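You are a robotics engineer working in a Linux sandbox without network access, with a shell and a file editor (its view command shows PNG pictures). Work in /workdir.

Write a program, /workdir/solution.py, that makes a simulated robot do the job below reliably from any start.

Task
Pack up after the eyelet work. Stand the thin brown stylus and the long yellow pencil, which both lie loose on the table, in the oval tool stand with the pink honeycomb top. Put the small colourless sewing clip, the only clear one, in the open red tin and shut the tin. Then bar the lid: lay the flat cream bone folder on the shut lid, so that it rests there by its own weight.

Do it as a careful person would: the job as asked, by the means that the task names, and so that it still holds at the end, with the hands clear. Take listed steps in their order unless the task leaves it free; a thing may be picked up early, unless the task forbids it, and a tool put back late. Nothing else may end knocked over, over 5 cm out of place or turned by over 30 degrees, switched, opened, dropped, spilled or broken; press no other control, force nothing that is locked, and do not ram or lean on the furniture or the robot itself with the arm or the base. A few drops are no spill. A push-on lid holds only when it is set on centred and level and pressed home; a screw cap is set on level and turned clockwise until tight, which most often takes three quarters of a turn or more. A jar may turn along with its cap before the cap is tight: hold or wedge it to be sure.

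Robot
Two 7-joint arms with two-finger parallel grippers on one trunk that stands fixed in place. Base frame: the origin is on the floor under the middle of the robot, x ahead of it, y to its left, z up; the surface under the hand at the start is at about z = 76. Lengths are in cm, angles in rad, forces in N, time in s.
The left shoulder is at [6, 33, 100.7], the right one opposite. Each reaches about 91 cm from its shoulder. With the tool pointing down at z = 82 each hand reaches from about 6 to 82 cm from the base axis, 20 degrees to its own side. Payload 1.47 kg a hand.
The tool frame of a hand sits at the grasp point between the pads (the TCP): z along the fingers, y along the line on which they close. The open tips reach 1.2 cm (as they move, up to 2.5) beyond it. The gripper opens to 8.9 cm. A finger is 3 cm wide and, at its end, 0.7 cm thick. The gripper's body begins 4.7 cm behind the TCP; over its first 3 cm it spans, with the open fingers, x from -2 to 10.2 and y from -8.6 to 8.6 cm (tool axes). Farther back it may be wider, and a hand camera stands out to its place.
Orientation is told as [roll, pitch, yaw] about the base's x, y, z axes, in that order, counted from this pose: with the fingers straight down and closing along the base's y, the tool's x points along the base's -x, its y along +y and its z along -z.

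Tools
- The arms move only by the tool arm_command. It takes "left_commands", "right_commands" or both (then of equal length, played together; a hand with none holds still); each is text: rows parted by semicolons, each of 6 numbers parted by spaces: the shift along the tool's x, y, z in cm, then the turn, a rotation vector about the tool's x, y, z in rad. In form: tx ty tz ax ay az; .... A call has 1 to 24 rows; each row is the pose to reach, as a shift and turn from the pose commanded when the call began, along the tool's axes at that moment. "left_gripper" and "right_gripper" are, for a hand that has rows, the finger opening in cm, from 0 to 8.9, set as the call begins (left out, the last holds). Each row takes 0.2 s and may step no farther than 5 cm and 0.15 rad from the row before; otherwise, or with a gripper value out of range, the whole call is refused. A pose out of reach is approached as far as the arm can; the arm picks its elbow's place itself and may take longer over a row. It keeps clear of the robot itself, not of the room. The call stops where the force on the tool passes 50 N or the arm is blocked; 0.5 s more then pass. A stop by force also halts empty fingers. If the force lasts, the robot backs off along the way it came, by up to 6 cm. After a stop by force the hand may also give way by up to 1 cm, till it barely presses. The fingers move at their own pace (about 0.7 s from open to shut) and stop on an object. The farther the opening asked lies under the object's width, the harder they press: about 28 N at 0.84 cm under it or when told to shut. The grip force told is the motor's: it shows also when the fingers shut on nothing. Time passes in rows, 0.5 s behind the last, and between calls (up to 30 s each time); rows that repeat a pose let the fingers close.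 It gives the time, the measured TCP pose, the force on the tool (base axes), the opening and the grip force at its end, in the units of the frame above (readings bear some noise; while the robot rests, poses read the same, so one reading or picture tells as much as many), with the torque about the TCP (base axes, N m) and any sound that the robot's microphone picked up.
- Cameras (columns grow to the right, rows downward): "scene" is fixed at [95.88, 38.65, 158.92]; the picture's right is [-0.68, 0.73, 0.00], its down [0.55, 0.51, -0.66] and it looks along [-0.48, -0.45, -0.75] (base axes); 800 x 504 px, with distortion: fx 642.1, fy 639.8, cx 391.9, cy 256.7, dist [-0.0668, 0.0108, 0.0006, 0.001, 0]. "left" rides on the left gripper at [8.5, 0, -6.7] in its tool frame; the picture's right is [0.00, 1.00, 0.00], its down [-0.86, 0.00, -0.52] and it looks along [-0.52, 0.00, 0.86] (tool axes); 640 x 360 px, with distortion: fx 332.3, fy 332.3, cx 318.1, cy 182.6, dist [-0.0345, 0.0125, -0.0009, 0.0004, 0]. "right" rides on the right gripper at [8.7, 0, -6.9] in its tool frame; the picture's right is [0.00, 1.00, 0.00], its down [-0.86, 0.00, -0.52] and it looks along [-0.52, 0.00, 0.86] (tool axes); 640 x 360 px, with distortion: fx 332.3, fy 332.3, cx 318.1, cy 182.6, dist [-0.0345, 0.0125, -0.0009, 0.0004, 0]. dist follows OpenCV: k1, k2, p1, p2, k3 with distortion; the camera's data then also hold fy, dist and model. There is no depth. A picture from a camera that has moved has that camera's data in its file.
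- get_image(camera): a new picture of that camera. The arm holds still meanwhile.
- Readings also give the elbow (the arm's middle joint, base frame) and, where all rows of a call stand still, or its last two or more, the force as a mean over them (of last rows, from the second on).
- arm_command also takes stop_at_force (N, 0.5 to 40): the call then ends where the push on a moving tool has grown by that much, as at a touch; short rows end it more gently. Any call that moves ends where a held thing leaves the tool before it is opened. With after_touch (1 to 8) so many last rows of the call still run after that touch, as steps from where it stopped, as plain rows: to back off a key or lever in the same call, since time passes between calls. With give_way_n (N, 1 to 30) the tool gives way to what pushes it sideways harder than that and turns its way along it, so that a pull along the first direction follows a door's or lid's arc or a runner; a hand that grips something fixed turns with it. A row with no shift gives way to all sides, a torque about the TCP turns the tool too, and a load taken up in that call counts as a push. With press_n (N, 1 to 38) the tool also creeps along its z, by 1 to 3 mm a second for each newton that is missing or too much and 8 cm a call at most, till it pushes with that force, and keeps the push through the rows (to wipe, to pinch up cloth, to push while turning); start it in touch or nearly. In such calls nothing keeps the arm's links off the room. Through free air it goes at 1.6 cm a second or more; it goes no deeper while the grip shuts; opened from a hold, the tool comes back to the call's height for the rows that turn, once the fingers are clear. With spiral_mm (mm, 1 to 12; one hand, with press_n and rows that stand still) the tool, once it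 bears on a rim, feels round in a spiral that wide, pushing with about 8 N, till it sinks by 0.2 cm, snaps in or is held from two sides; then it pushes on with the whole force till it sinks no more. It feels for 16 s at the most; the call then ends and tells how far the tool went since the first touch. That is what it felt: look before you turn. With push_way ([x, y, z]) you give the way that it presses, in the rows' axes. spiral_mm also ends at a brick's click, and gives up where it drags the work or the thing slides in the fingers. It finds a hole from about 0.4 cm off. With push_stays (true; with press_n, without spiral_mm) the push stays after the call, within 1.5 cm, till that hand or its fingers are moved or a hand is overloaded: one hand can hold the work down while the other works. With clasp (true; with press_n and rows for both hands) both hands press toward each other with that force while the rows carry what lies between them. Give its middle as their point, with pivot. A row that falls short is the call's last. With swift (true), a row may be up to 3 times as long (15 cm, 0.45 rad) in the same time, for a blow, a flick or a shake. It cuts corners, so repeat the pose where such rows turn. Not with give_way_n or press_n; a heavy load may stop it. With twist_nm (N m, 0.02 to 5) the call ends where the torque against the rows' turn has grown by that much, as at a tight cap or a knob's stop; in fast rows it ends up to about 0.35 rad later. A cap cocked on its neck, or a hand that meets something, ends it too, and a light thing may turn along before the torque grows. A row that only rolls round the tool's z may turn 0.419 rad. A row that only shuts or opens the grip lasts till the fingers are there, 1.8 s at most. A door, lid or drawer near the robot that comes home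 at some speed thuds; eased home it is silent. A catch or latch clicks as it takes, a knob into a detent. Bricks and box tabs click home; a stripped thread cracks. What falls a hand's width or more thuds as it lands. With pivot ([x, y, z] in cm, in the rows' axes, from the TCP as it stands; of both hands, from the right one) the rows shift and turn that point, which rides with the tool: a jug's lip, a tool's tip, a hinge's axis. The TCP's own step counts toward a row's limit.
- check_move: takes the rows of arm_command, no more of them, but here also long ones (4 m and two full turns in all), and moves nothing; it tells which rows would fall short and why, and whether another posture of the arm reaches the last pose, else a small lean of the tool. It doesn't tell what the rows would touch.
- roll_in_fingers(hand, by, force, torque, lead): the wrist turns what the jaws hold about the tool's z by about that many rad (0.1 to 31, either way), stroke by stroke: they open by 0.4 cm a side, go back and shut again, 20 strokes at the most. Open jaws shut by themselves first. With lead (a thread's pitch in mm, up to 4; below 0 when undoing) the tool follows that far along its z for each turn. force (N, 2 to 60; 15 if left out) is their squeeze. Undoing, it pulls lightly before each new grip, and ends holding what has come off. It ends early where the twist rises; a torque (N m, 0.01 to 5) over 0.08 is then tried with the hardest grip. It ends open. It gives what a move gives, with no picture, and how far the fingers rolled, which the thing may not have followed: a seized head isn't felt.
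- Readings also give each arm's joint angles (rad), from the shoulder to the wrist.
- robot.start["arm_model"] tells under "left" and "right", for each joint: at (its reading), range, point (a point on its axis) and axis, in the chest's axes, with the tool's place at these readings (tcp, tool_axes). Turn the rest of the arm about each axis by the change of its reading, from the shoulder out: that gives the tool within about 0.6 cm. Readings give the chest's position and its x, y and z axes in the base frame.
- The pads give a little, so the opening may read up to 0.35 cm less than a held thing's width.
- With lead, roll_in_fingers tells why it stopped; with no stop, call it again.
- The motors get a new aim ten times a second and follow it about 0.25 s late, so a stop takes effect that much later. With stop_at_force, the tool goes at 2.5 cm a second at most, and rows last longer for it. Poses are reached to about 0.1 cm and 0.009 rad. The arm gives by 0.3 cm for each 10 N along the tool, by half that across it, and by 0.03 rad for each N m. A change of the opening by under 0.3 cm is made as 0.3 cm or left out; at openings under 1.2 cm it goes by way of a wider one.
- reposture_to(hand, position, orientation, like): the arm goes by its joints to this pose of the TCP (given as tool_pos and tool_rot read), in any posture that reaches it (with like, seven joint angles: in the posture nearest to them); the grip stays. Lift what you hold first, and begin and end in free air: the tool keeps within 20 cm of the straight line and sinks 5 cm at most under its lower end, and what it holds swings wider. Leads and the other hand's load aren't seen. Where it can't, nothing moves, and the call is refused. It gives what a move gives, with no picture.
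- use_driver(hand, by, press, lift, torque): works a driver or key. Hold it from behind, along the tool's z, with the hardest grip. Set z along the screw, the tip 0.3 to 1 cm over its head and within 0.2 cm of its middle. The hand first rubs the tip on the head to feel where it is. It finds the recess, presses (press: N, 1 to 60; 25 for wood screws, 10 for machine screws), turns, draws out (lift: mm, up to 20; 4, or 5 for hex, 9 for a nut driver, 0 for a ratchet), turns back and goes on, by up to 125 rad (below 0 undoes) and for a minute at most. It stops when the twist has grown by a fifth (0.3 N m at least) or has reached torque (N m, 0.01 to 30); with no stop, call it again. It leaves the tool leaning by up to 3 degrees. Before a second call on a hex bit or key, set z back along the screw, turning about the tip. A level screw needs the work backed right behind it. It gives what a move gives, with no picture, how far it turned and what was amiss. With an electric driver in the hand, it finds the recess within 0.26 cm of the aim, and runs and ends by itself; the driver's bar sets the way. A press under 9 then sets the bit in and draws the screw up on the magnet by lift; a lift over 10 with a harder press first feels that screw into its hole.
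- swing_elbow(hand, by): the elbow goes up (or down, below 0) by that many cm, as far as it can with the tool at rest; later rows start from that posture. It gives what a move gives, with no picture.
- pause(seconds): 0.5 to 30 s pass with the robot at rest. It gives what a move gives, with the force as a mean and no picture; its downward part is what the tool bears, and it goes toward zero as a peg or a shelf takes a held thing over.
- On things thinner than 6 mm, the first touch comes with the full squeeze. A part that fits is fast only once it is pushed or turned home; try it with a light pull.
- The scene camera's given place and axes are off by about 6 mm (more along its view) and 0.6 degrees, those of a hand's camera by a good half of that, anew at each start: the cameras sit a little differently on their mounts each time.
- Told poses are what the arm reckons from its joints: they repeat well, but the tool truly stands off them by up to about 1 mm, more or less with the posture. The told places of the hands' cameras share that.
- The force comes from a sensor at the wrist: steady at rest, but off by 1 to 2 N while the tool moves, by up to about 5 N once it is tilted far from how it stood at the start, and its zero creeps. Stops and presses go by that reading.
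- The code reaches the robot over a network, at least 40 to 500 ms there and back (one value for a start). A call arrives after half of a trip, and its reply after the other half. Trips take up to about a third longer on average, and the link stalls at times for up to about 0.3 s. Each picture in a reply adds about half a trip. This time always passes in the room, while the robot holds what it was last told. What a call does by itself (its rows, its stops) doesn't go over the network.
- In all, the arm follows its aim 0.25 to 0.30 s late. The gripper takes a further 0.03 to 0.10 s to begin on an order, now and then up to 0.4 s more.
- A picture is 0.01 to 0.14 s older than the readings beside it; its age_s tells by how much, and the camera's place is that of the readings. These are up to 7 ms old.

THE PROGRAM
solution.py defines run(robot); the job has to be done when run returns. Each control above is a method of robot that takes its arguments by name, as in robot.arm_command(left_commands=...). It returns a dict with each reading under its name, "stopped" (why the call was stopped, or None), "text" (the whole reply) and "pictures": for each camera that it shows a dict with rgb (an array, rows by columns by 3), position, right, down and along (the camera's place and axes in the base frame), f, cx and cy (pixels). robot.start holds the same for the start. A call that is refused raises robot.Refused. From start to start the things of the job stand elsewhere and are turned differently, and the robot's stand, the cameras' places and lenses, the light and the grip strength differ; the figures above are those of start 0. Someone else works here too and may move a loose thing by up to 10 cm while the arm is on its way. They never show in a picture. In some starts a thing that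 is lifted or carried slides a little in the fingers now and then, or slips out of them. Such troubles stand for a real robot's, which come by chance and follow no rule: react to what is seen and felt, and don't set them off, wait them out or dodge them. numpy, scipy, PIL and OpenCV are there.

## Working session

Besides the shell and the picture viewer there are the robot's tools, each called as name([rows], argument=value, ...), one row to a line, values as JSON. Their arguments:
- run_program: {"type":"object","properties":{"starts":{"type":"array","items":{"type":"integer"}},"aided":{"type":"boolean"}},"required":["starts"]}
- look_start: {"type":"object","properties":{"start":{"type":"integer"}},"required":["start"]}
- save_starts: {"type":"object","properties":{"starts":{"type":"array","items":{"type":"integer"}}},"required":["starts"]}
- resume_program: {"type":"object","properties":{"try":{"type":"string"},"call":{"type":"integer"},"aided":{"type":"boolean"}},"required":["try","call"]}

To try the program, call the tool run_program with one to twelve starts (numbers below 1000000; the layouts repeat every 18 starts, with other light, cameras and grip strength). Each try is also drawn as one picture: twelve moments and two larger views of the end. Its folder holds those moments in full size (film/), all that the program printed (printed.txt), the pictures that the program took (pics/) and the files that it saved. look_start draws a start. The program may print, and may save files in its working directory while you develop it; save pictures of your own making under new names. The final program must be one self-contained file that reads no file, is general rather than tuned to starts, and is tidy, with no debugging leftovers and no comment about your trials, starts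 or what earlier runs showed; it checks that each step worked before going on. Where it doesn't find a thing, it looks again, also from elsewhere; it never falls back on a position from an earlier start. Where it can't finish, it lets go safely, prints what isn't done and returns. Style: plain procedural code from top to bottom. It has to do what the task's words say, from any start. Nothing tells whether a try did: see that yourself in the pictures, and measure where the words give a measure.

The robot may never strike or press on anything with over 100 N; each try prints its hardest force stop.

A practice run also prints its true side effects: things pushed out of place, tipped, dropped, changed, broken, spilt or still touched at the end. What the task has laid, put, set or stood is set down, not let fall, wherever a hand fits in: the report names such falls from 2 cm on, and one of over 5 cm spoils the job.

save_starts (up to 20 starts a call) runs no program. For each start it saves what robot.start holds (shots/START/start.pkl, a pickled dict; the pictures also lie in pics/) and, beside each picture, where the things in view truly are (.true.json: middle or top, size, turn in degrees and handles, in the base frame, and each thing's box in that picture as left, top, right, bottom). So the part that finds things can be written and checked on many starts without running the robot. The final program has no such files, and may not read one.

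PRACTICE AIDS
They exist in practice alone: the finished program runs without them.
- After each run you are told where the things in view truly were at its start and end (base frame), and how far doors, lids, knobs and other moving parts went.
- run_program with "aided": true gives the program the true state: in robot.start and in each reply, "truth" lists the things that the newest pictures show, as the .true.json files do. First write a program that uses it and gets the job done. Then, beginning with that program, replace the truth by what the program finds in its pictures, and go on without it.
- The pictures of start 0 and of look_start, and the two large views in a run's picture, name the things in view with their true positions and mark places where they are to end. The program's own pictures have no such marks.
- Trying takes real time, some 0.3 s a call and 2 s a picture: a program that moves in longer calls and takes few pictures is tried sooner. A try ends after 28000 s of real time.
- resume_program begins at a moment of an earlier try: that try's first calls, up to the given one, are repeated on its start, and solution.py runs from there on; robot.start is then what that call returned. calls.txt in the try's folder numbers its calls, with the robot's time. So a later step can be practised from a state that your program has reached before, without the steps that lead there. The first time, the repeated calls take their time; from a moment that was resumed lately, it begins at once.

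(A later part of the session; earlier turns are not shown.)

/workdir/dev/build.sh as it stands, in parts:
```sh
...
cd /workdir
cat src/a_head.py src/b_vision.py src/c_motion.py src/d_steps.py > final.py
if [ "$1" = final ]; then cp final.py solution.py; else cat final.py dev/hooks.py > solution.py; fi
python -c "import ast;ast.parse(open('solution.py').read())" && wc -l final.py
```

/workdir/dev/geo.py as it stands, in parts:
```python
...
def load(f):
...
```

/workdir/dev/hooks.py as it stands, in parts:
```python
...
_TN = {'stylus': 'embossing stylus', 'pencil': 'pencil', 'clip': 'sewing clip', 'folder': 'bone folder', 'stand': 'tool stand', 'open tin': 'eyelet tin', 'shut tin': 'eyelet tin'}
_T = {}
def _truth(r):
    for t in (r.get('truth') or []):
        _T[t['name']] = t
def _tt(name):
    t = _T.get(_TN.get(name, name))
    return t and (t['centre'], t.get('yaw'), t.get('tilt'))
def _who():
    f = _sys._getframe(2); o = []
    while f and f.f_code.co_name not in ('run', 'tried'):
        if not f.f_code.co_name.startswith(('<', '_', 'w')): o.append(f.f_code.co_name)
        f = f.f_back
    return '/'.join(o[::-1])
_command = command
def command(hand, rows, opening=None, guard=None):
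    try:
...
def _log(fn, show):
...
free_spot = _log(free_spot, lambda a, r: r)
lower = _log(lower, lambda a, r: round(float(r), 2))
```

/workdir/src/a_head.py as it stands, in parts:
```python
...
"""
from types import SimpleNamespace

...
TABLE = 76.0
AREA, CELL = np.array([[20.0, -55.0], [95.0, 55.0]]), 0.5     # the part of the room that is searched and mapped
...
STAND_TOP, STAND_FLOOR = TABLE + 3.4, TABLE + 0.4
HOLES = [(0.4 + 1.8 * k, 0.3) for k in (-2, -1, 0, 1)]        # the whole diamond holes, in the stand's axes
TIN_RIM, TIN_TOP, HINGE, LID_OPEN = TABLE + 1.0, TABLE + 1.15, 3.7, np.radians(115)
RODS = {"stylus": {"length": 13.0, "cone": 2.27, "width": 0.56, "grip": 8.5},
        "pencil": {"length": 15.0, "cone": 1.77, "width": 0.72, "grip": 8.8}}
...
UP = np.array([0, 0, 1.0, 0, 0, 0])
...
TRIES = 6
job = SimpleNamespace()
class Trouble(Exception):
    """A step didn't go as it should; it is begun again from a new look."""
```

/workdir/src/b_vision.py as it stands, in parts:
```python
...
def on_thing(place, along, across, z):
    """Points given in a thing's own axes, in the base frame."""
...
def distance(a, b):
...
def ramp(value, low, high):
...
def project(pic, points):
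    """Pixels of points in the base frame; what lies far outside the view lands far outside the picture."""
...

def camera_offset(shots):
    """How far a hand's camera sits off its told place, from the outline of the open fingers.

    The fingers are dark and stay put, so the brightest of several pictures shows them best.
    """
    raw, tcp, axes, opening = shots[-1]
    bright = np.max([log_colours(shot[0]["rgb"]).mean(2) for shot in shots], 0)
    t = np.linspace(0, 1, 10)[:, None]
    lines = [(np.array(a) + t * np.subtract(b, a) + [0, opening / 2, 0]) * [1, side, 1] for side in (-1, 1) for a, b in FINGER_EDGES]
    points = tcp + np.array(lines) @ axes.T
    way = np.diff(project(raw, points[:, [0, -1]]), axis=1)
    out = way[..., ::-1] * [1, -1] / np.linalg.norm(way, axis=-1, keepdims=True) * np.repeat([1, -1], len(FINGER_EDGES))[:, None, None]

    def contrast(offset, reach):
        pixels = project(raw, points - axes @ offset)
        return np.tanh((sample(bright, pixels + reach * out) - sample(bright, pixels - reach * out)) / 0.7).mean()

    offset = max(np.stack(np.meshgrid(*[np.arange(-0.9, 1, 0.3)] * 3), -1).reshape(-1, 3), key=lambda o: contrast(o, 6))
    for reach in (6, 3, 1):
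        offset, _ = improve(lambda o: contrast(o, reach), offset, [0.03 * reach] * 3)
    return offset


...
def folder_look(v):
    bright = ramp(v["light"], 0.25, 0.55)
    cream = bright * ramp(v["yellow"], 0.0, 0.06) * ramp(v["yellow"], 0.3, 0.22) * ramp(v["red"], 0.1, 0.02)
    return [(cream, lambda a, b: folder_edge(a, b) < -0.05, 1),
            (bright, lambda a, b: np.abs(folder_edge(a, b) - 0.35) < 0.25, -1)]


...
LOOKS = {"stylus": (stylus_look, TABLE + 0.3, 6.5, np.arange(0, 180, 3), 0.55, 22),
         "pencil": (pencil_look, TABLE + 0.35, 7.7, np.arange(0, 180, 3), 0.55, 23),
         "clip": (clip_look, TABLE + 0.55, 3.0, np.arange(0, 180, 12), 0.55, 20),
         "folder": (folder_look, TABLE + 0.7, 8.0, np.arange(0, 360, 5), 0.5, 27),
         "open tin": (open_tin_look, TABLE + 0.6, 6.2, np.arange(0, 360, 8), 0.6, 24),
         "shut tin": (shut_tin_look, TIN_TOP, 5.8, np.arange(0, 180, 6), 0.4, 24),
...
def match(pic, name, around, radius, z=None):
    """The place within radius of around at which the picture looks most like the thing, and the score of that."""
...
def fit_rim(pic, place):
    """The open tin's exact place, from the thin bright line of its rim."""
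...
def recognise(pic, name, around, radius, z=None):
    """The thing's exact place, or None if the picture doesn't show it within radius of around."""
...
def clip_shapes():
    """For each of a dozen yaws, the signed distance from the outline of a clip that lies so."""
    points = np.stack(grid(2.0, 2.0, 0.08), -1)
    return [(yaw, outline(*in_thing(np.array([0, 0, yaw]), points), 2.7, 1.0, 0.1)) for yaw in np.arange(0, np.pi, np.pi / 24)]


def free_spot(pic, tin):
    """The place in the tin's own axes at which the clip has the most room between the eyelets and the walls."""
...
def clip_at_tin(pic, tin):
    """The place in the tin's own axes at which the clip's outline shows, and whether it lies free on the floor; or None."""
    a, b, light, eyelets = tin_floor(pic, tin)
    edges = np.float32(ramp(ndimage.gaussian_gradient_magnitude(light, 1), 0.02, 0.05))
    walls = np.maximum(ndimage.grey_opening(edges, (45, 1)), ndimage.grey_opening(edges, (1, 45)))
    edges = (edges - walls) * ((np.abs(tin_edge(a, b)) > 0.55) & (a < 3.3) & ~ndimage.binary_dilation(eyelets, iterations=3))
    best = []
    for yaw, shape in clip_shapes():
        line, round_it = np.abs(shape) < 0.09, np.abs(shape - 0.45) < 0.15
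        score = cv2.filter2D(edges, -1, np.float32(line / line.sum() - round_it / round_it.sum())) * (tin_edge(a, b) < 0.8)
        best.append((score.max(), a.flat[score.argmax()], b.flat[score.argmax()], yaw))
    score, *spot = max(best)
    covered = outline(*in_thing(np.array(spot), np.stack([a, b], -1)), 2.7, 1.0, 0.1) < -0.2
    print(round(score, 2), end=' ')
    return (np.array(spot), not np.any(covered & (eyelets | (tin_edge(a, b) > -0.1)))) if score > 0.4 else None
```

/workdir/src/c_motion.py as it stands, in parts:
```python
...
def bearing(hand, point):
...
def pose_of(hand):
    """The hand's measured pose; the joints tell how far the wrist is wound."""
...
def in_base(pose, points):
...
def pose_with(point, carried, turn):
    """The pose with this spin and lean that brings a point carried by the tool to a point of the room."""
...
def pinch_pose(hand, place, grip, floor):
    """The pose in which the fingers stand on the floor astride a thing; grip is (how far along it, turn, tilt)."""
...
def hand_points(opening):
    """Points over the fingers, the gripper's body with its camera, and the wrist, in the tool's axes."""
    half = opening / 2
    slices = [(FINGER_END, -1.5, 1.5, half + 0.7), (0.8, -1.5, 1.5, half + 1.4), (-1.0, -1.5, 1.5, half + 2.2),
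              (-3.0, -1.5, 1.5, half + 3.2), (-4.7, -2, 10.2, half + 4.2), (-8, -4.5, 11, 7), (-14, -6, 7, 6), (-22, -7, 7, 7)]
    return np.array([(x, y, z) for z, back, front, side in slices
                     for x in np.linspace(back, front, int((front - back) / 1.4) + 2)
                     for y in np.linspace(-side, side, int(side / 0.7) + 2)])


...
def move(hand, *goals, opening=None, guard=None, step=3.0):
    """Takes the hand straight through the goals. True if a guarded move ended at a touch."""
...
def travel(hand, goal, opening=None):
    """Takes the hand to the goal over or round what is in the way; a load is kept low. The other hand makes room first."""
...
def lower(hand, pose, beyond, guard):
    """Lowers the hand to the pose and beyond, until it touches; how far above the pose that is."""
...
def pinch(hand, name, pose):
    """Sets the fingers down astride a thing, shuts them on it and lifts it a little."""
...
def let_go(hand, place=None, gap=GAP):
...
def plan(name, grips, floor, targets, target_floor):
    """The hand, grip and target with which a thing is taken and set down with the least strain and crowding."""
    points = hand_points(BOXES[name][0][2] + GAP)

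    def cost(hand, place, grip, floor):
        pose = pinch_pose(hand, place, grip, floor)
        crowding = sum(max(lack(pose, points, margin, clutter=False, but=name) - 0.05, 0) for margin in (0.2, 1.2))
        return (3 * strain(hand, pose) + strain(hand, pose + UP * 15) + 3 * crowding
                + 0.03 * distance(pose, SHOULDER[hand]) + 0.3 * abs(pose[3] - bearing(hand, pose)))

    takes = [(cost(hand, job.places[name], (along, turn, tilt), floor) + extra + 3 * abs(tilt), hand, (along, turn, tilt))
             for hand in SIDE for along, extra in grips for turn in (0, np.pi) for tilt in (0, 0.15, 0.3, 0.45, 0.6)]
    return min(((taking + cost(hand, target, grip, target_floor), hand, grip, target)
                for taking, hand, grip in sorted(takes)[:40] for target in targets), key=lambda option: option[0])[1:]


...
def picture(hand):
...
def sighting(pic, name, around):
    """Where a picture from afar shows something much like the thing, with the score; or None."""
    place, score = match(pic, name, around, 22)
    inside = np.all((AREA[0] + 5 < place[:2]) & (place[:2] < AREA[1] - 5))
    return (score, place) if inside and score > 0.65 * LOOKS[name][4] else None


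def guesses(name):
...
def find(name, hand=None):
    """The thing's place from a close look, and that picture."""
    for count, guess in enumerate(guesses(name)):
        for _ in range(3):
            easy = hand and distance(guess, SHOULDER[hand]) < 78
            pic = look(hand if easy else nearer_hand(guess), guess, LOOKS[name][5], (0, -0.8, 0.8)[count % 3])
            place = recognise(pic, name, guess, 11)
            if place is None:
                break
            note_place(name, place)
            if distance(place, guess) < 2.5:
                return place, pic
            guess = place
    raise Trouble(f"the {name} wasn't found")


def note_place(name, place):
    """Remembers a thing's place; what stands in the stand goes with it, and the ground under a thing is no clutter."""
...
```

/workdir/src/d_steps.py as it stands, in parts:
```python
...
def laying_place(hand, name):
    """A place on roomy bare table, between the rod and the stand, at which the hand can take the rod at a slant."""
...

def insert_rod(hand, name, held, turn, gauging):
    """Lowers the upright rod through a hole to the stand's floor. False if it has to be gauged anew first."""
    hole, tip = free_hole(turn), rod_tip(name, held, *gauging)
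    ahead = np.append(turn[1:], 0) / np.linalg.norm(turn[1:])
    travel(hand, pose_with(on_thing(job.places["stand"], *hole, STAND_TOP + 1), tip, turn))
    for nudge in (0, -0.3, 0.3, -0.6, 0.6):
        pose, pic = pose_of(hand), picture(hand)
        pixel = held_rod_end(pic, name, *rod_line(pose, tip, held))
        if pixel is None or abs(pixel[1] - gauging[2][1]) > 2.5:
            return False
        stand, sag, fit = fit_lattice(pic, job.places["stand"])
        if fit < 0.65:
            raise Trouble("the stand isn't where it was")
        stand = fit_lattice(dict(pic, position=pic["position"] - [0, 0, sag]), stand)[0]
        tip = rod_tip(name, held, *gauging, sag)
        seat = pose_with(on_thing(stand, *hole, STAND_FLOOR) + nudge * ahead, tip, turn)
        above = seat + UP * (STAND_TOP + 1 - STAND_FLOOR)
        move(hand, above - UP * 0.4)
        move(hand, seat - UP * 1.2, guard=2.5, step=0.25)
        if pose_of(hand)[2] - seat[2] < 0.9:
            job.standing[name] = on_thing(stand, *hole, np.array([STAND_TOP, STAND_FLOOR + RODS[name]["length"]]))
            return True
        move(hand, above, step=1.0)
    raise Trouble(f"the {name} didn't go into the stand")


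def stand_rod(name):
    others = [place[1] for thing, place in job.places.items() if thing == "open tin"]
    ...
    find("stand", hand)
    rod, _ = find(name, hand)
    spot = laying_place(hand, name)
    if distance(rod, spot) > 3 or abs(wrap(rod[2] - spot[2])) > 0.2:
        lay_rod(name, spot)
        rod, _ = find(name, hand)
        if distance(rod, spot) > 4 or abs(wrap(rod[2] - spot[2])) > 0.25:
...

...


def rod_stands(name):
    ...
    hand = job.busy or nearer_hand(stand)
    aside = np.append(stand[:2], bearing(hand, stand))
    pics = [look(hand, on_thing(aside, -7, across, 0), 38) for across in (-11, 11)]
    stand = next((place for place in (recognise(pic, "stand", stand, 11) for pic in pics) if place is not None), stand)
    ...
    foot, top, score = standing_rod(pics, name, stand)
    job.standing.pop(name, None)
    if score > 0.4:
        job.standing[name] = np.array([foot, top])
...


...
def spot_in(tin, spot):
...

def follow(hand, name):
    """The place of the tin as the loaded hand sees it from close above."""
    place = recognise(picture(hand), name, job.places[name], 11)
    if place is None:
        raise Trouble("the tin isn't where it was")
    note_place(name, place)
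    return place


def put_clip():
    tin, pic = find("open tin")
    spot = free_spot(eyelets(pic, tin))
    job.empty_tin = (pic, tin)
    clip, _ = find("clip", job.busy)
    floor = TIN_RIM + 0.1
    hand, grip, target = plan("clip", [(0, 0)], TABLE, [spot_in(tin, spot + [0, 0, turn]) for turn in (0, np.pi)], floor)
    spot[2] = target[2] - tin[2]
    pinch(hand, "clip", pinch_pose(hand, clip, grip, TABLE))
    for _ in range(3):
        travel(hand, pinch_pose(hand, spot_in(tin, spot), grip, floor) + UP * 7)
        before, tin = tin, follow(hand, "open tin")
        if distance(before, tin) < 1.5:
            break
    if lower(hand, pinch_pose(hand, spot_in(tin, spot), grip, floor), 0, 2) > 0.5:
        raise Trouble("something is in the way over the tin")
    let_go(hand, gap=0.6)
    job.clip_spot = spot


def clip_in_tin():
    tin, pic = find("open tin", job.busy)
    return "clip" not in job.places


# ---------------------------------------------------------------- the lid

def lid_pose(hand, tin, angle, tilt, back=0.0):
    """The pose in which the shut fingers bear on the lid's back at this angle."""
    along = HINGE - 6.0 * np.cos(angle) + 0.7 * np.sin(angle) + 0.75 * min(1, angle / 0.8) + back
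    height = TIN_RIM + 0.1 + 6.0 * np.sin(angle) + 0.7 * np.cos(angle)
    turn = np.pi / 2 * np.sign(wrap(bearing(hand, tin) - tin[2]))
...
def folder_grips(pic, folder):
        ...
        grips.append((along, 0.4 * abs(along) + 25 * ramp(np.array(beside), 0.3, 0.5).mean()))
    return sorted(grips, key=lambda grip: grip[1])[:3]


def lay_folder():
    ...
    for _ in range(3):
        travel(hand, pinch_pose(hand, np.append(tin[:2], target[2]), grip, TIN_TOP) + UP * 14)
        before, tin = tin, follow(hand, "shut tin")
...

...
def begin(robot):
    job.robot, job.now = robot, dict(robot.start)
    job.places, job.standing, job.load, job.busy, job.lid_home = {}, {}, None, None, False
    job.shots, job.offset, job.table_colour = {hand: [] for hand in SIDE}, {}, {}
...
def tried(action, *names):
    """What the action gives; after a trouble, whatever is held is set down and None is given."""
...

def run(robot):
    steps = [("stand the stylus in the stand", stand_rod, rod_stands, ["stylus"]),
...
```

View /workdir/dev/m1.png

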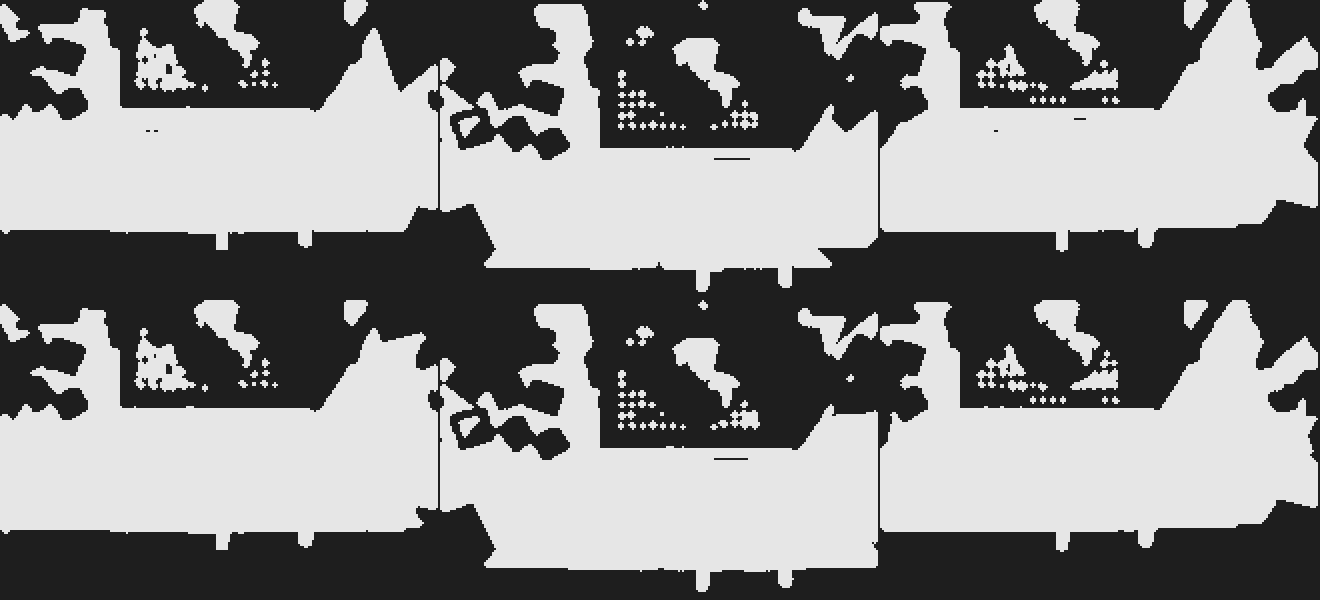

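```bash
cd /workdir && python - <<'E'
def sub(path, pairs):
    s=open(path).read()
    for a,b in pairs:
        assert s.count(a)==1,(path,a,s.count(a))
        s=s.replace(a,b)
    open(path,'w').write(s)

sub('src/b_vision.py',[
("    print(round(score, 2), end=' ')\n",""),
("if score > 0.4 else None\n","if score > 0.33 else None\n"),
('ramp(v["yellow"], 0.0, 0.06) * ramp(v["yellow"], 0.3, 0.22)','ramp(v["yellow"], -0.08, -0.02) * ramp(v["yellow"], 0.3, 0.22)'),
("np.arange(0, 180, 12), 0.55, 20)","np.arange(0, 180, 12), 0.72, 20)"),
("np.arange(0, 360, 5), 0.5, 27)","np.arange(0, 360, 5), 0.55, 27)"),
("np.arange(0, 360, 8), 0.6, 24)","np.arange(0, 360, 8), 0.8, 24)"),
('"""For each of a dozen yaws, the signed distance','"""For each yaw to try, the signed distance'),
('''def camera_offset(shots):''','''def without(pic, points):
    """The picture with the part that these points of the room span left out."""
    hull = cv2.convexHull(project(pic, points).astype(np.int32))
    return dict(pic, seen=cv2.fillConvexPoly(pic["seen"].copy(), hull, 0))


def camera_offset(shots):'''),
])

sub('src/c_motion.py',[
("(-3.0, -1.5, 1.5, half + 3.2), (-4.7, -2, 10.2, half + 4.2)","(-3.0, -1.5, 1.5, half + 3.2), (-4.0, -2, 10.2, half + 4.2)"),
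('''    def cost(hand, place, grip, floor):
        pose = pinch_pose(hand, place, grip, floor)
        crowding''','''    def cost(hand, pose):
        crowding'''),
('''    takes = [(cost(hand, job.places[name], (along, turn, tilt), floor) + extra + 3 * abs(tilt), hand, (along, turn, tilt))
             for hand in SIDE for along, extra in grips for turn in (0, np.pi) for tilt in (0, 0.15, 0.3, 0.45, 0.6)]
    return min(((taking + cost(hand, target, grip, target_floor), hand, grip, target)
                for taking, hand, grip in sorted(takes)[:40] for target in targets), key=lambda option: option[0])[1:]
''','''    takes, options = [], []
    for hand, (along, extra), turn, tilt in product(SIDE, grips, (0, np.pi), (0, 0.15, 0.3, 0.45, 0.6)):
        pose = pinch_pose(hand, job.places[name], (along, turn, tilt), floor)
        takes.append((cost(hand, pose) + extra + 3 * tilt, hand, (along, turn, tilt), pose[3]))
    for (taking, hand, grip, spin), target in product(sorted(takes)[:40], targets):
        pose = pinch_pose(hand, target, grip, target_floor)
        options.append((taking + cost(hand, pose) + 0.4 * abs(pose[3] - spin), hand, grip, target))
    return min(options, key=lambda option: option[0])[1:]
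'''),
('''    place, score = match(pic, name, around, 22)
    inside = np.all((AREA[0] + 5 < place[:2]) & (place[:2] < AREA[1] - 5))
    return (score, place) if inside and score > 0.65 * LOOKS[name][4] else None
''','''    place, score = match(pic, name, around, 22)
    front_edge = AREA[0, 0] + CELL * np.argmax(job.bare.sum(1) > 20)
    inside = np.all((AREA[0] < place[:2]) & (place[:2] < AREA[1] - 5)) and place[0] > front_edge - 4 * (name in RODS)
    return (score, place) if inside and score > 0.6 * LOOKS[name][4] else None
'''),
('''            place = recognise(pic, name, guess, 11)
            if place is None:
                break
''','''            if name == "clip":
                pic = without(pic, on_thing(job.places["open tin"], [-4, -4, 4, 4], [-3.5, 3.5, 3.5, -3.5], TIN_RIM))
            place = recognise(pic, name, guess, 11)
            if place is None:
                break
'''),
])
sub('src/a_head.py',[("from types import SimpleNamespace","from itertools import product\nfrom types import SimpleNamespace")])

s=open('src/d_steps.py').read()
i=s.index('def follow('); j=s.index('# ---------------------------------------------------------------- the lid')
s=s[:i]+'''def follow(hand, name):
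    """The place of the tin as the hand sees it from close above."""
    pic = picture(hand)
    place, fit = fit_rim(pic, job.places[name]) if name == "open tin" else (None, 0)
    if fit < 0.27:
        place = recognise(pic, name, job.places[name], 11)
    if place is None:
        raise Trouble("the tin isn't where it was")
    note_place(name, place)
    return place


def put_clip():
    tin, pic = find("open tin")
    spot, astray = free_spot(pic, tin), clip_at_tin(pic, tin)
    if astray:
        job.places["clip"] = spot_in(tin, astray[0])
    else:
        find("clip", job.busy)
    floor, drop = TIN_RIM if astray else TABLE, TIN_RIM + 0.1
    hand, grip, target = plan("clip", [(0, 0)], floor, [spot_in(tin, spot + [0, 0, turn]) for turn in (0, np.pi)], drop)
    spot[2] = target[2] - tin[2]
    pinch(hand, "clip", pinch_pose(hand, job.places["clip"], grip, floor))
    for _ in range(3):
        travel(hand, pinch_pose(hand, spot_in(tin, spot), grip, drop) + UP * 7)
        before, tin = tin, follow(hand, "open tin")
        if distance(before, tin) < 1.5:
            break
    if lower(hand, pinch_pose(hand, spot_in(tin, spot), grip, drop), 0, 2) > 0.5:
        raise Trouble("something is in the way over the tin")
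    let_go(hand, gap=0.6)


def clip_in_tin():
    tin, pic = find("open tin", job.busy)
    seen = clip_at_tin(pic, tin)
    if seen:
        job.places.pop("clip", None)
    return bool(seen and seen[1])


'''+s[j:]
open('src/d_steps.py','w').write(s)
sub('src/d_steps.py',[
('''        if pose_of(hand)[2] - seat[2] < 0.9:
            job.standing[name] = on_thing(stand, *hole, np.array([STAND_TOP, STAND_FLOOR + RODS[name]["length"]]))
            return True
''','''        if pose_of(hand)[2] - seat[2] < 0.9:
            job.standing[name] = on_thing(stand, *hole, np.array([STAND_TOP, STAND_FLOOR + RODS[name]["length"]]))
            rest_rod(hand, name, tip, ahead)
            return True
'''),
('''def insert_rod(''','''def rest_rod(hand, name, tip, ahead):
    """Leans the seated rod a little against the far side of its hole, so that it has no way to fall when let go."""
    pose = pose_of(hand)
    play = (HOLE_WIDTH - RODS[name]["width"]) / 2
    seat = pose_with(in_base(pose, tip) + (play + 0.05) * ahead, tip, pose[3:] - np.r_[0, 0.035 * ahead[:2]])
    move(hand, pose + UP * 0.25, seat + UP * 0.25, step=0.2)
    lower(hand, seat, 0.5, 1.5)


def insert_rod('''),
('''    rod, _ = find(name, hand)
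    spot = laying_place(hand, name)
''','''    rod, _ = find(name, hand)
    job.standing.pop(name, None)
    spot = laying_place(hand, name)
'''),
('''    aside = np.append(stand[:2], bearing(hand, stand))
''','''    aside = np.append(stand[:2], bearing(hand, stand) + (0, 0.5, -0.5)[job.attempt % 3])
'''),
('''    job.standing.pop(name, None)
    if score > 0.4:''','''    if score > 0.4:'''),
("grip, TIN_TOP) + UP * 14)","grip, TIN_TOP) + UP * 7)"),
("    return sorted(grips, key=lambda grip: grip[1])[:3]","    return sorted(grips, key=lambda grip: grip[1])[job.attempt % 3:][:3]"),
("job.load, job.busy, job.lid_home = {}, {}, None, None, False","job.load, job.busy, job.lid_home, job.attempt = {}, {}, None, None, False, 0"),
])
s=open('src/d_steps.py').read()
i=s.index('def run(robot)')
s=s[:i]+'''def carry_out(action, check, *names):
    """Repeats the action until the check shows that it worked."""
    for job.attempt in range(TRIES):
        tried(action, *names)
        if tried(check, *names):
            return True
    return False


def run(robot):
    begin(robot)
    tried(park, "right")
    tried(survey)
    steps = [("stand the stylus in the stand", stand_rod, rod_stands, "stylus"),
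             ("stand the pencil in the stand", stand_rod, rod_stands, "pencil"),
             ("put the clip in the tin", put_clip, clip_in_tin),
             ("shut the tin", shut_tin, tin_is_shut),
             ("lay the folder on the lid", lay_folder, folder_on_lid)]
    while steps and carry_out(*steps[0][1:]):
        print(f"Done: {steps.pop(0)[0]}")
    undone = [step[0] for step in steps]
    for name in list(job.standing):
        if not (tried(rod_stands, name) or carry_out(stand_rod, rod_stands, name)):
            undone.append(f"keep the {name} in the stand")
    if job.busy:
        tried(park, job.busy)
    for words in undone:
        print(f"Not done: {words}")
'''
open('src/d_steps.py','w').write(s)
sub('src/a_head.py',[("TIN_RIM, TIN_TOP, HINGE","HOLE_WIDTH = 1.05\nTIN_RIM, TIN_TOP, HINGE")])
sub('dev/hooks.py',[
("def _truth(r):\n    for t in (r.get('truth') or []):\n        _T[t['name']] = t\n",
"""def _truth(r):
    ts = [t for t in (r.get('truth') or [])]
    for t in ts:
        if t['name'] == 'sewing clip':
            old = _T.get('sewing clip')
            same = [u for u in ts if u['name'] == 'sewing clip']
            if old is None:
                if t['centre'][0] > 63.5: continue
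            elif t is not min(same, key=lambda u: np.linalg.norm(np.subtract(u['centre'], old['centre']))) or (t['centre'][0] > 63.5 and np.linalg.norm(np.subtract(t['centre'], old['centre'])) > 14): continue
        old = _T.get(t['name'])
        if old and t['name'] in _TN.values() and np.linalg.norm(np.subtract(t['centre'], old['centre'])) > 0.6 and not (job.load and _TN[job.load.name] == t['name']):
            print('  MOVED', t['name'], old['centre'], old.get('yaw'), '->', t['centre'], t.get('yaw'), t.get('tilt'))
        _T[t['name']] = t
"""),
("lower = _log(","clip_at_tin = _log(clip_at_tin, lambda a, r: (r, _tt('clip')))\nlower = _log("),
])
E
dev/build.sh; python - <<'E'
import re
exec(open('/workdir/final.py').read())
print('ok')
E
python -m pyflakes final.py 2>/dev/null | head
```

```text
1122 final.py
ok
```

run_program(starts=[1,2,4,6,7,8,9,10,11,12,13,14], aided=true)

```text
start 1: the program ran to its end; ended at 792 s after 360 calls; force stops 0; side effects: none; picture: runs/010_start1/film.png
truly, at the start (base frame, cm): pencil middle [32.5, -16.8, 76.4], turned -90.0 degrees; tool stand middle [50.0, -3.0, 77.7], turned -90.0 degrees; embossing stylus middle [31.0, 4.1, 76.3], turned -90.0 degrees; sewing clip middle [46.0, 27.0, 76.3], turned -90.0 degrees; eyelet tin middle [45.0, 15.0, 76.5], turned -90.0 degrees; tin lid middle [45.0, 20.4, 80.4], turned to 115.0 degrees (shut 0.0, open 115.0); bone folder middle [68.6, -11.1, 76.5], turned -174.0 degrees; clip jaw middle [46.0, 26.8, 76.6], turned to -0.0 degrees (shut 0.0, open 32.0); eyelet middle [45.0, 17.2, 76.3], turned -53.0 degrees; eyelet middle [45.9, 16.1, 76.3], turned -53.0 degrees; eyelet middle [43.8, 15.0, 76.3], turned -53.0 degrees; eyelet middle [45.7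, 13.9, 76.3], turned -53.0 degrees; eyelet middle [45.3, 12.8, 76.3], turned -53.0 degrees; plain gift tag middle [58.3, 41.5, 76.0], turned 121.0 degrees; tag end middle [60.6, 42.9, 76.0], turned to 0.0 degrees (shut 0.0, open 80.0); tag end middle [62.6, 49.1, 76.0], turned to 0.0 degrees (shut 0.0, open 80.0)
truly, at the end (base frame, cm): pencil middle [49.7, -6.8, 83.8], turned 175.0 degrees; tool stand middle [50.0, -2.9, 77.7], turned -90.0 degrees; embossing stylus middle [49.1, -0.1, 82.8], turned -157.0 degrees; eyelet tin middle [45.1, 14.9, 76.5], turned -90.0 degrees; tin lid middle [45.1, 14.9, 77.1], turned to 0.1 degrees (shut 0.0, open 115.0); bone folder middle [45.2, 14.9, 77.5], turned -135.0 degrees; rubber stamp middle [60.0, -51.0, 79.2], turned -80.0 degrees; title card middle [60.0, -63.0, 76.0], turned -94.0 degrees; offcut card middle [67.9, -22.1, 76.0], turned 19.0 degrees; eraser middle [71.0, -47.0, 76.6], turned -20.0 degrees
truly, parts that move: tin lid turns from 0 (shut) to 115 (open) degrees: 115 at the start, -0 to 115 on the way, 0.1 at the end; clip jaw turns from 0 (shut) to 32 (open) degrees: -0 at the start, -0 to 3.2 on the way, 3.2 at the end; tag end turns from 0 (shut) to 80 (open) degrees: 0 at the start, 0 to 0 on the way, 0 at the end; tag end turns from 0 (shut) to 80 (open) degrees: 0 at the start, 0 to 0 on the way, 0 at the end; tag end turns from 0 (shut) to 80 (open) degrees: 0 at the start, 0 to 0 on the way, 0 at the end; clip jaw turns from 0 (shut) to 32 (open) degrees: -0 at the start, -0 to -0 on the way, -0 at the end; clip jaw turns from 0 (shut) to 32 (open) degrees: 2 at the start, 2 to 2 on the way, 2 at the end; booklet cover turns from 0 (shut) to 178 (open) degrees: -0 at the start, -0 to -0 on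 the way, -0 at the end
-0.5, 0.2, -0.4] J [ 0.55  0.24  0.23  1.66 -0.06  1.25 -1.47]   
   766.0 stand_rod/lay_rod/pinch/travel/move r 6 [45.73  4.38 82.47  2.26  0.   -0.01] w 1.97 F [-0.5, -0.1, -0.3] J [ 0.61  0.43  0.16  1.91 -0.1   0.81 -1.44]   
   767.7 stand_rod/lay_rod/pinch/lower/move r 1 [45.77  4.42 81.08  2.26  0.   -0.  ] w 1.97 F [-0.5, 0.1, -0.6] J [ 0.61  0.46  0.16  1.92 -0.1   0.78 -1.43] stopped in row  
     lower 2.56
Trouble: a finger met something above the stylus
   770.0 rod_stands/look/travel/move r 6 [45.84  4.34 99.11  2.26  0.   -0.  ] w 1.97 F [-0.4, 0.2, -0.5] J [ 0.58  0.25  0.2   1.67 -0.05  1.23 -1.47]   
   775.8 rod_stands/look/travel/move r 20 [ 56.1  -14.27 103.88   0.36   0.4    0.15] w 8.88 F [-0.8, -0.1, -0.4] J [ 0.37 -0.11 -0.01  2.12  0.    0.7  -0.  ]   
  PIC p65_rod_stands-look offset [ 0.18  0.15 -0.58] real 1273
   779.1 rod_stands/look/travel/move r 6 [ 40.77  -0.95 103.51   0.74   0.18   0.16] w 8.88 F [-0.3, -0.2, -0.3] J [ 0.55 -0.21  0.18  2.14  0.04  0.96 -0.03]   
  PIC p66_rod_stands-look offset [ 0.18  0.15 -0.58] real 1277
     match ('stand', array([50.33, -2.91,  1.57]), 1.21)
     fit_lattice (array([50.3 , -2.88,  1.56]), -0.54, 0.85)
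     fit_lattice (array([50.28, -2.75,  4.7 ]), -0.26, 0.49)
     recognise ('stand', array([50.3 , -2.88,  1.56]), ([50.0, -2.9, 77.7], -90.0, 0))
     standing_rod ('stylus', (array([49.91, -0.88, 79.4 ]), array([48.91,  0.52, 89.4 ]), np.float32(0.41378203)), ([49.1, -0.1, 82.8], -157.0, 8))
   784.0 rod_stands/look/travel/move r 6 [ 56.09 -14.32 103.94   0.36   0.41   0.15] w 8.88 F [-0.7, 0.2, -0.2] J [ 0.35 -0.12  0.    2.12  0.01  0.7  -0.01]   
  PIC p67_rod_stands-look offset [ 0.18  0.15 -0.58] real 1285
   786.5 rod_stands/look/travel/move r 6 [ 40.72  -0.95 103.55   0.75   0.18   0.17] w 8.88 F [0.0, -0.1, -0.6] J [ 0.54 -0.21  0.19  2.14  0.05  0.96 -0.04]   
  PIC p68_rod_stands-look offset [ 0.18  0.15 -0.58] real 1288
     match ('stand', array([50.34, -2.95,  1.57]), 1.24)
     fit_lattice (array([50.32, -2.91,  1.56]), -0.5, 0.85)
     fit_lattice (array([50.31, -2.77,  4.7 ]), -0.22, 0.48)
     recognise ('stand', array([50.32, -2.91,  1.56]), ([50.0, -2.9, 77.7], -90.0, 0))
     standing_rod ('pencil', (array([49.9 , -6.11, 79.4 ]), array([50.14, -8.03, 91.4 ]), np.float32(0.981657)), ([49.7, -6.8, 83.8], 175.0, 8))
   791.9 park/travel/move r 12 [ 34.95 -38.01 100.16  -0.01  -0.    -0.  ] w 8.88 F [-0.5, 0.3, -0.4] J [ 0.14 -0.66 -0.24  2.5  -0.16  1.29 -0.01]

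start 2: the program ran to its end; ended at 414 s after 212 calls; force stops 0; side effects: none; picture: runs/010_start2/film.png
truly, at the start (base frame, cm): pencil middle [37.5, -16.8, 76.4], turned -90.0 degrees; tool stand middle [55.0, -3.0, 77.7], turned -90.0 degrees; embossing stylus middle [36.0, 4.1, 76.3], turned -90.0 degrees; sewing clip middle [51.0, 27.0, 76.3], turned -90.0 degrees; eyelet tin middle [50.0, 15.0, 76.5], turned -90.0 degrees; tin lid middle [50.0, 20.4, 80.4], turned to 115.0 degrees (shut 0.0, open 115.0); bone folder middle [73.6, -11.1, 76.5], turned -174.0 degrees; clip jaw middle [51.0, 26.8, 76.6], turned to -0.0 degrees (shut 0.0, open 32.0); eyelet middle [50.0, 17.2, 76.3], turned -53.0 degrees; eyelet middle [50.3, 12.8, 76.3], turned -53.0 degrees; eyelet middle [48.8, 15.0, 76.3], turned -53.0 degrees; eyelet middle [50.9, 16.1, 76.3], turned -53.0 degrees; eyelet middle [50.7, 13.9, 76.3], turned -53.0 degrees; pear card middle [72.5, -16.8, 77.6], turned 23.0 degrees; offcut card middle [72.9, -22.1, 76.0], turned 19.0 degrees; glue bottle middle [75.1, 6.4, 78.2], turned 146.0 degrees
truly, at the end (base frame, cm): pencil middle [55.0, -5.6, 83.9], turned 173.0 degrees; tool stand middle [55.0, -3.0, 77.7], turned -90.0 degrees; embossing stylus middle [54.6, -0.4, 82.9], turned -165.0 degrees; eyelet tin middle [50.1, 14.9, 76.5], turned -90.0 degrees; tin lid middle [50.1, 14.9, 77.2], turned to 0.8 degrees (shut 0.0, open 115.0); bone folder middle [50.4, 14.9, 77.6], turned 180.0 degrees; plain gift tag middle [63.3, 41.5, 76.0], turned 121.0 degrees; tag end middle [65.6, 42.9, 76.0], turned to 0.0 degrees (shut 0.0, open 80.0); rubber stamp middle [65.0, -51.0, 79.2], turned -80.0 degrees; plain gift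 tag middle [66.0, 51.2, 76.0], turned 38.0 degrees; tag end middle [67.6, 49.1, 76.0], turned to 0.0 degrees (shut 0.0, open 80.0)
truly, parts that move: tin lid turns from 0 (shut) to 115 (open) degrees: 115 at the start, 0.5 to 115 on the way, 0.8 at the end; clip jaw turns from 0 (shut) to 32 (open) degrees: -0 at the start, -0 to 2 on the way, -0 at the end; clip jaw turns from 0 (shut) to 32 (open) degrees: -0 at the start, -0 to -0 on the way, -0 at the end; clip jaw turns from 0 (shut) to 32 (open) degrees: 2 at the start, 2 to 2 on the way, 2 at the end; tag end turns from 0 (shut) to 80 (open) degrees: 0 at the start, 0 to 0 on the way, -0 at the end; booklet cover turns from 0 (shut) to 178 (open) degrees: -0 at the start, -0 to -0 on the way, -0 at the end; clip jaw turns from 0 (shut) to 32 (open) degrees: -0 at the start, -0 to -0 on the way, -0 at the end; clip jaw turns from 0 (shut) to 32 (open) degrees: -0 at the start, -0 to -0 on the way, -0 at the end
-0.39  0.31 -0.12] w 8.88 F [-0.1, 0.4, 0.3] J [ 0.92 -0.14 -0.53  2.42 -0.14  0.51  0.1 ]   
  PIC p32_folder_on_lid-look offset [ 0.39  0.23 -0.07] real 854
     match ('shut tin', array([49.93, 14.99,  1.56]), 0.74)
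     recognise ('shut tin', array([49.93, 14.99,  1.56]), ([50.1, 14.9, 76.5], -90.0, 0))
     match ('folder', array([50.2 , 14.96,  3.13]), 0.96)
     recognise ('folder', array([50.2 , 14.96,  3.13]), ([50.4, 14.9, 77.6], 180.0, 179))
Done: lay the folder on the lid
   397.9 rod_stands/look/travel/move l 2 [49.94 15.08 97.1  -0.39  0.3  -0.12] w 8.84 F [-0.4, 0.2, 0.2] J [ 0.9  -0.22 -0.5   2.35 -0.18  0.67  0.13]   
   399.9 rod_stands/look/travel/move l 7 [ 43.09  -2.28 104.03  -0.76   0.26  -0.25] w 8.88 F [0.0, 0.2, 0.5] J [ 1.14 -0.16 -0.36  2.11 -0.08  0.82  0.06]   
  PIC p33_rod_stands-look offset [ 0.39  0.23 -0.07] real 862
   402.0 rod_stands/look/travel/move l 6 [ 58.65   9.62 103.81  -0.42   0.5   -0.22] w 8.88 F [0.0, 0.7, 0.6] J [ 0.94 -0.03 -0.52  2.08 -0.03  0.55  0.02]   
  PIC p34_rod_stands-look offset [ 0.39  0.23 -0.07] real 866
     match ('stand', array([54.8 , -2.99,  1.56]), 1.18)
     fit_lattice (array([54.86, -2.97,  1.56]), -0.47, 0.84)
     fit_lattice (array([54.86, -2.82,  4.7 ]), -0.22, 0.46)
     recognise ('stand', array([54.86, -2.97,  1.56]), ([55.0, -3.0, 77.7], -90.0, 0))
     standing_rod ('stylus', (array([53.28, -1.75, 79.4 ]), array([54.48,  0.25, 89.4 ]), np.float32(0.56394017)), ([54.6, -0.4, 82.9], -165.0, 4))
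   405.6 rod_stands/look/travel/move l 6 [ 42.91  -2.29 103.98  -0.76   0.26  -0.25] w 8.88 F [-0.1, 0.9, 0.3] J [ 1.07 -0.16 -0.29  2.12 -0.08  0.81  0.07]   
  PIC p35_rod_stands-look offset [ 0.39  0.23 -0.07] real 872
   408.5 rod_stands/look/travel/move l 6 [ 58.72   9.3  103.64  -0.43   0.49  -0.22] w 8.88 F [0.1, 0.4, 0.0] J [ 0.88 -0.02 -0.45  2.07 -0.01  0.55 -0.  ]   
  PIC p36_rod_stands-look offset [ 0.39  0.23 -0.07] real 877
     match ('stand', array([54.8 , -3.02,  1.56]), 1.21)
     fit_lattice (array([54.86, -3.  ,  1.56]), -0.45, 0.84)
     fit_lattice (array([54.85, -2.86,  4.7 ]), -0.19, 0.46)
     recognise ('stand', array([54.86, -3.  ,  1.56]), ([55.0, -3.0, 77.7], -90.0, 0))
     standing_rod ('pencil', (array([54.42, -6.2 , 79.4 ]), array([55.14, -4.76, 91.4 ]), np.float32(0.97688234)), ([55.0, -5.6, 83.9], 173.0, 6))
   414.4 park/travel/move l 12 [35.05 38.   99.87  0.    0.   -0.  ] w 8.88 F [-0.4, -0.1, 0.0] J [ 0.55 -0.77 -0.55  2.49 -0.38  1.35  0.21]

start 4: the program ran to its end; ended at 504 s after 217 calls; force stops 0; side effects: none; picture: runs/010_start4/film.png
truly, at the start (base frame, cm): pencil middle [37.5, -11.8, 76.4], turned -90.0 degrees; tool stand middle [55.0, 2.0, 77.7], turned -90.0 degrees; embossing stylus middle [36.0, 9.1, 76.3], turned -90.0 degrees; sewing clip middle [51.0, 32.0, 76.3], turned -90.0 degrees; eyelet tin middle [50.0, 20.0, 76.5], turned -90.0 degrees; tin lid middle [50.0, 25.4, 80.4], turned to 115.0 degrees (shut 0.0, open 115.0); bone folder middle [73.6, -6.1, 76.5], turned -174.0 degrees; clip jaw middle [51.0, 31.8, 76.6], turned to -0.0 degrees (shut 0.0, open 32.0); eyelet middle [50.0, 22.2, 76.3], turned -53.0 degrees; eyelet middle [48.8, 20.0, 76.3], turned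 -53.0 degrees; eyelet middle [50.9, 21.1, 76.3], turned -53.0 degrees; eyelet middle [50.7, 18.9, 76.3], turned -53.0 degrees; eyelet middle [50.3, 17.8, 76.3], turned -53.0 degrees
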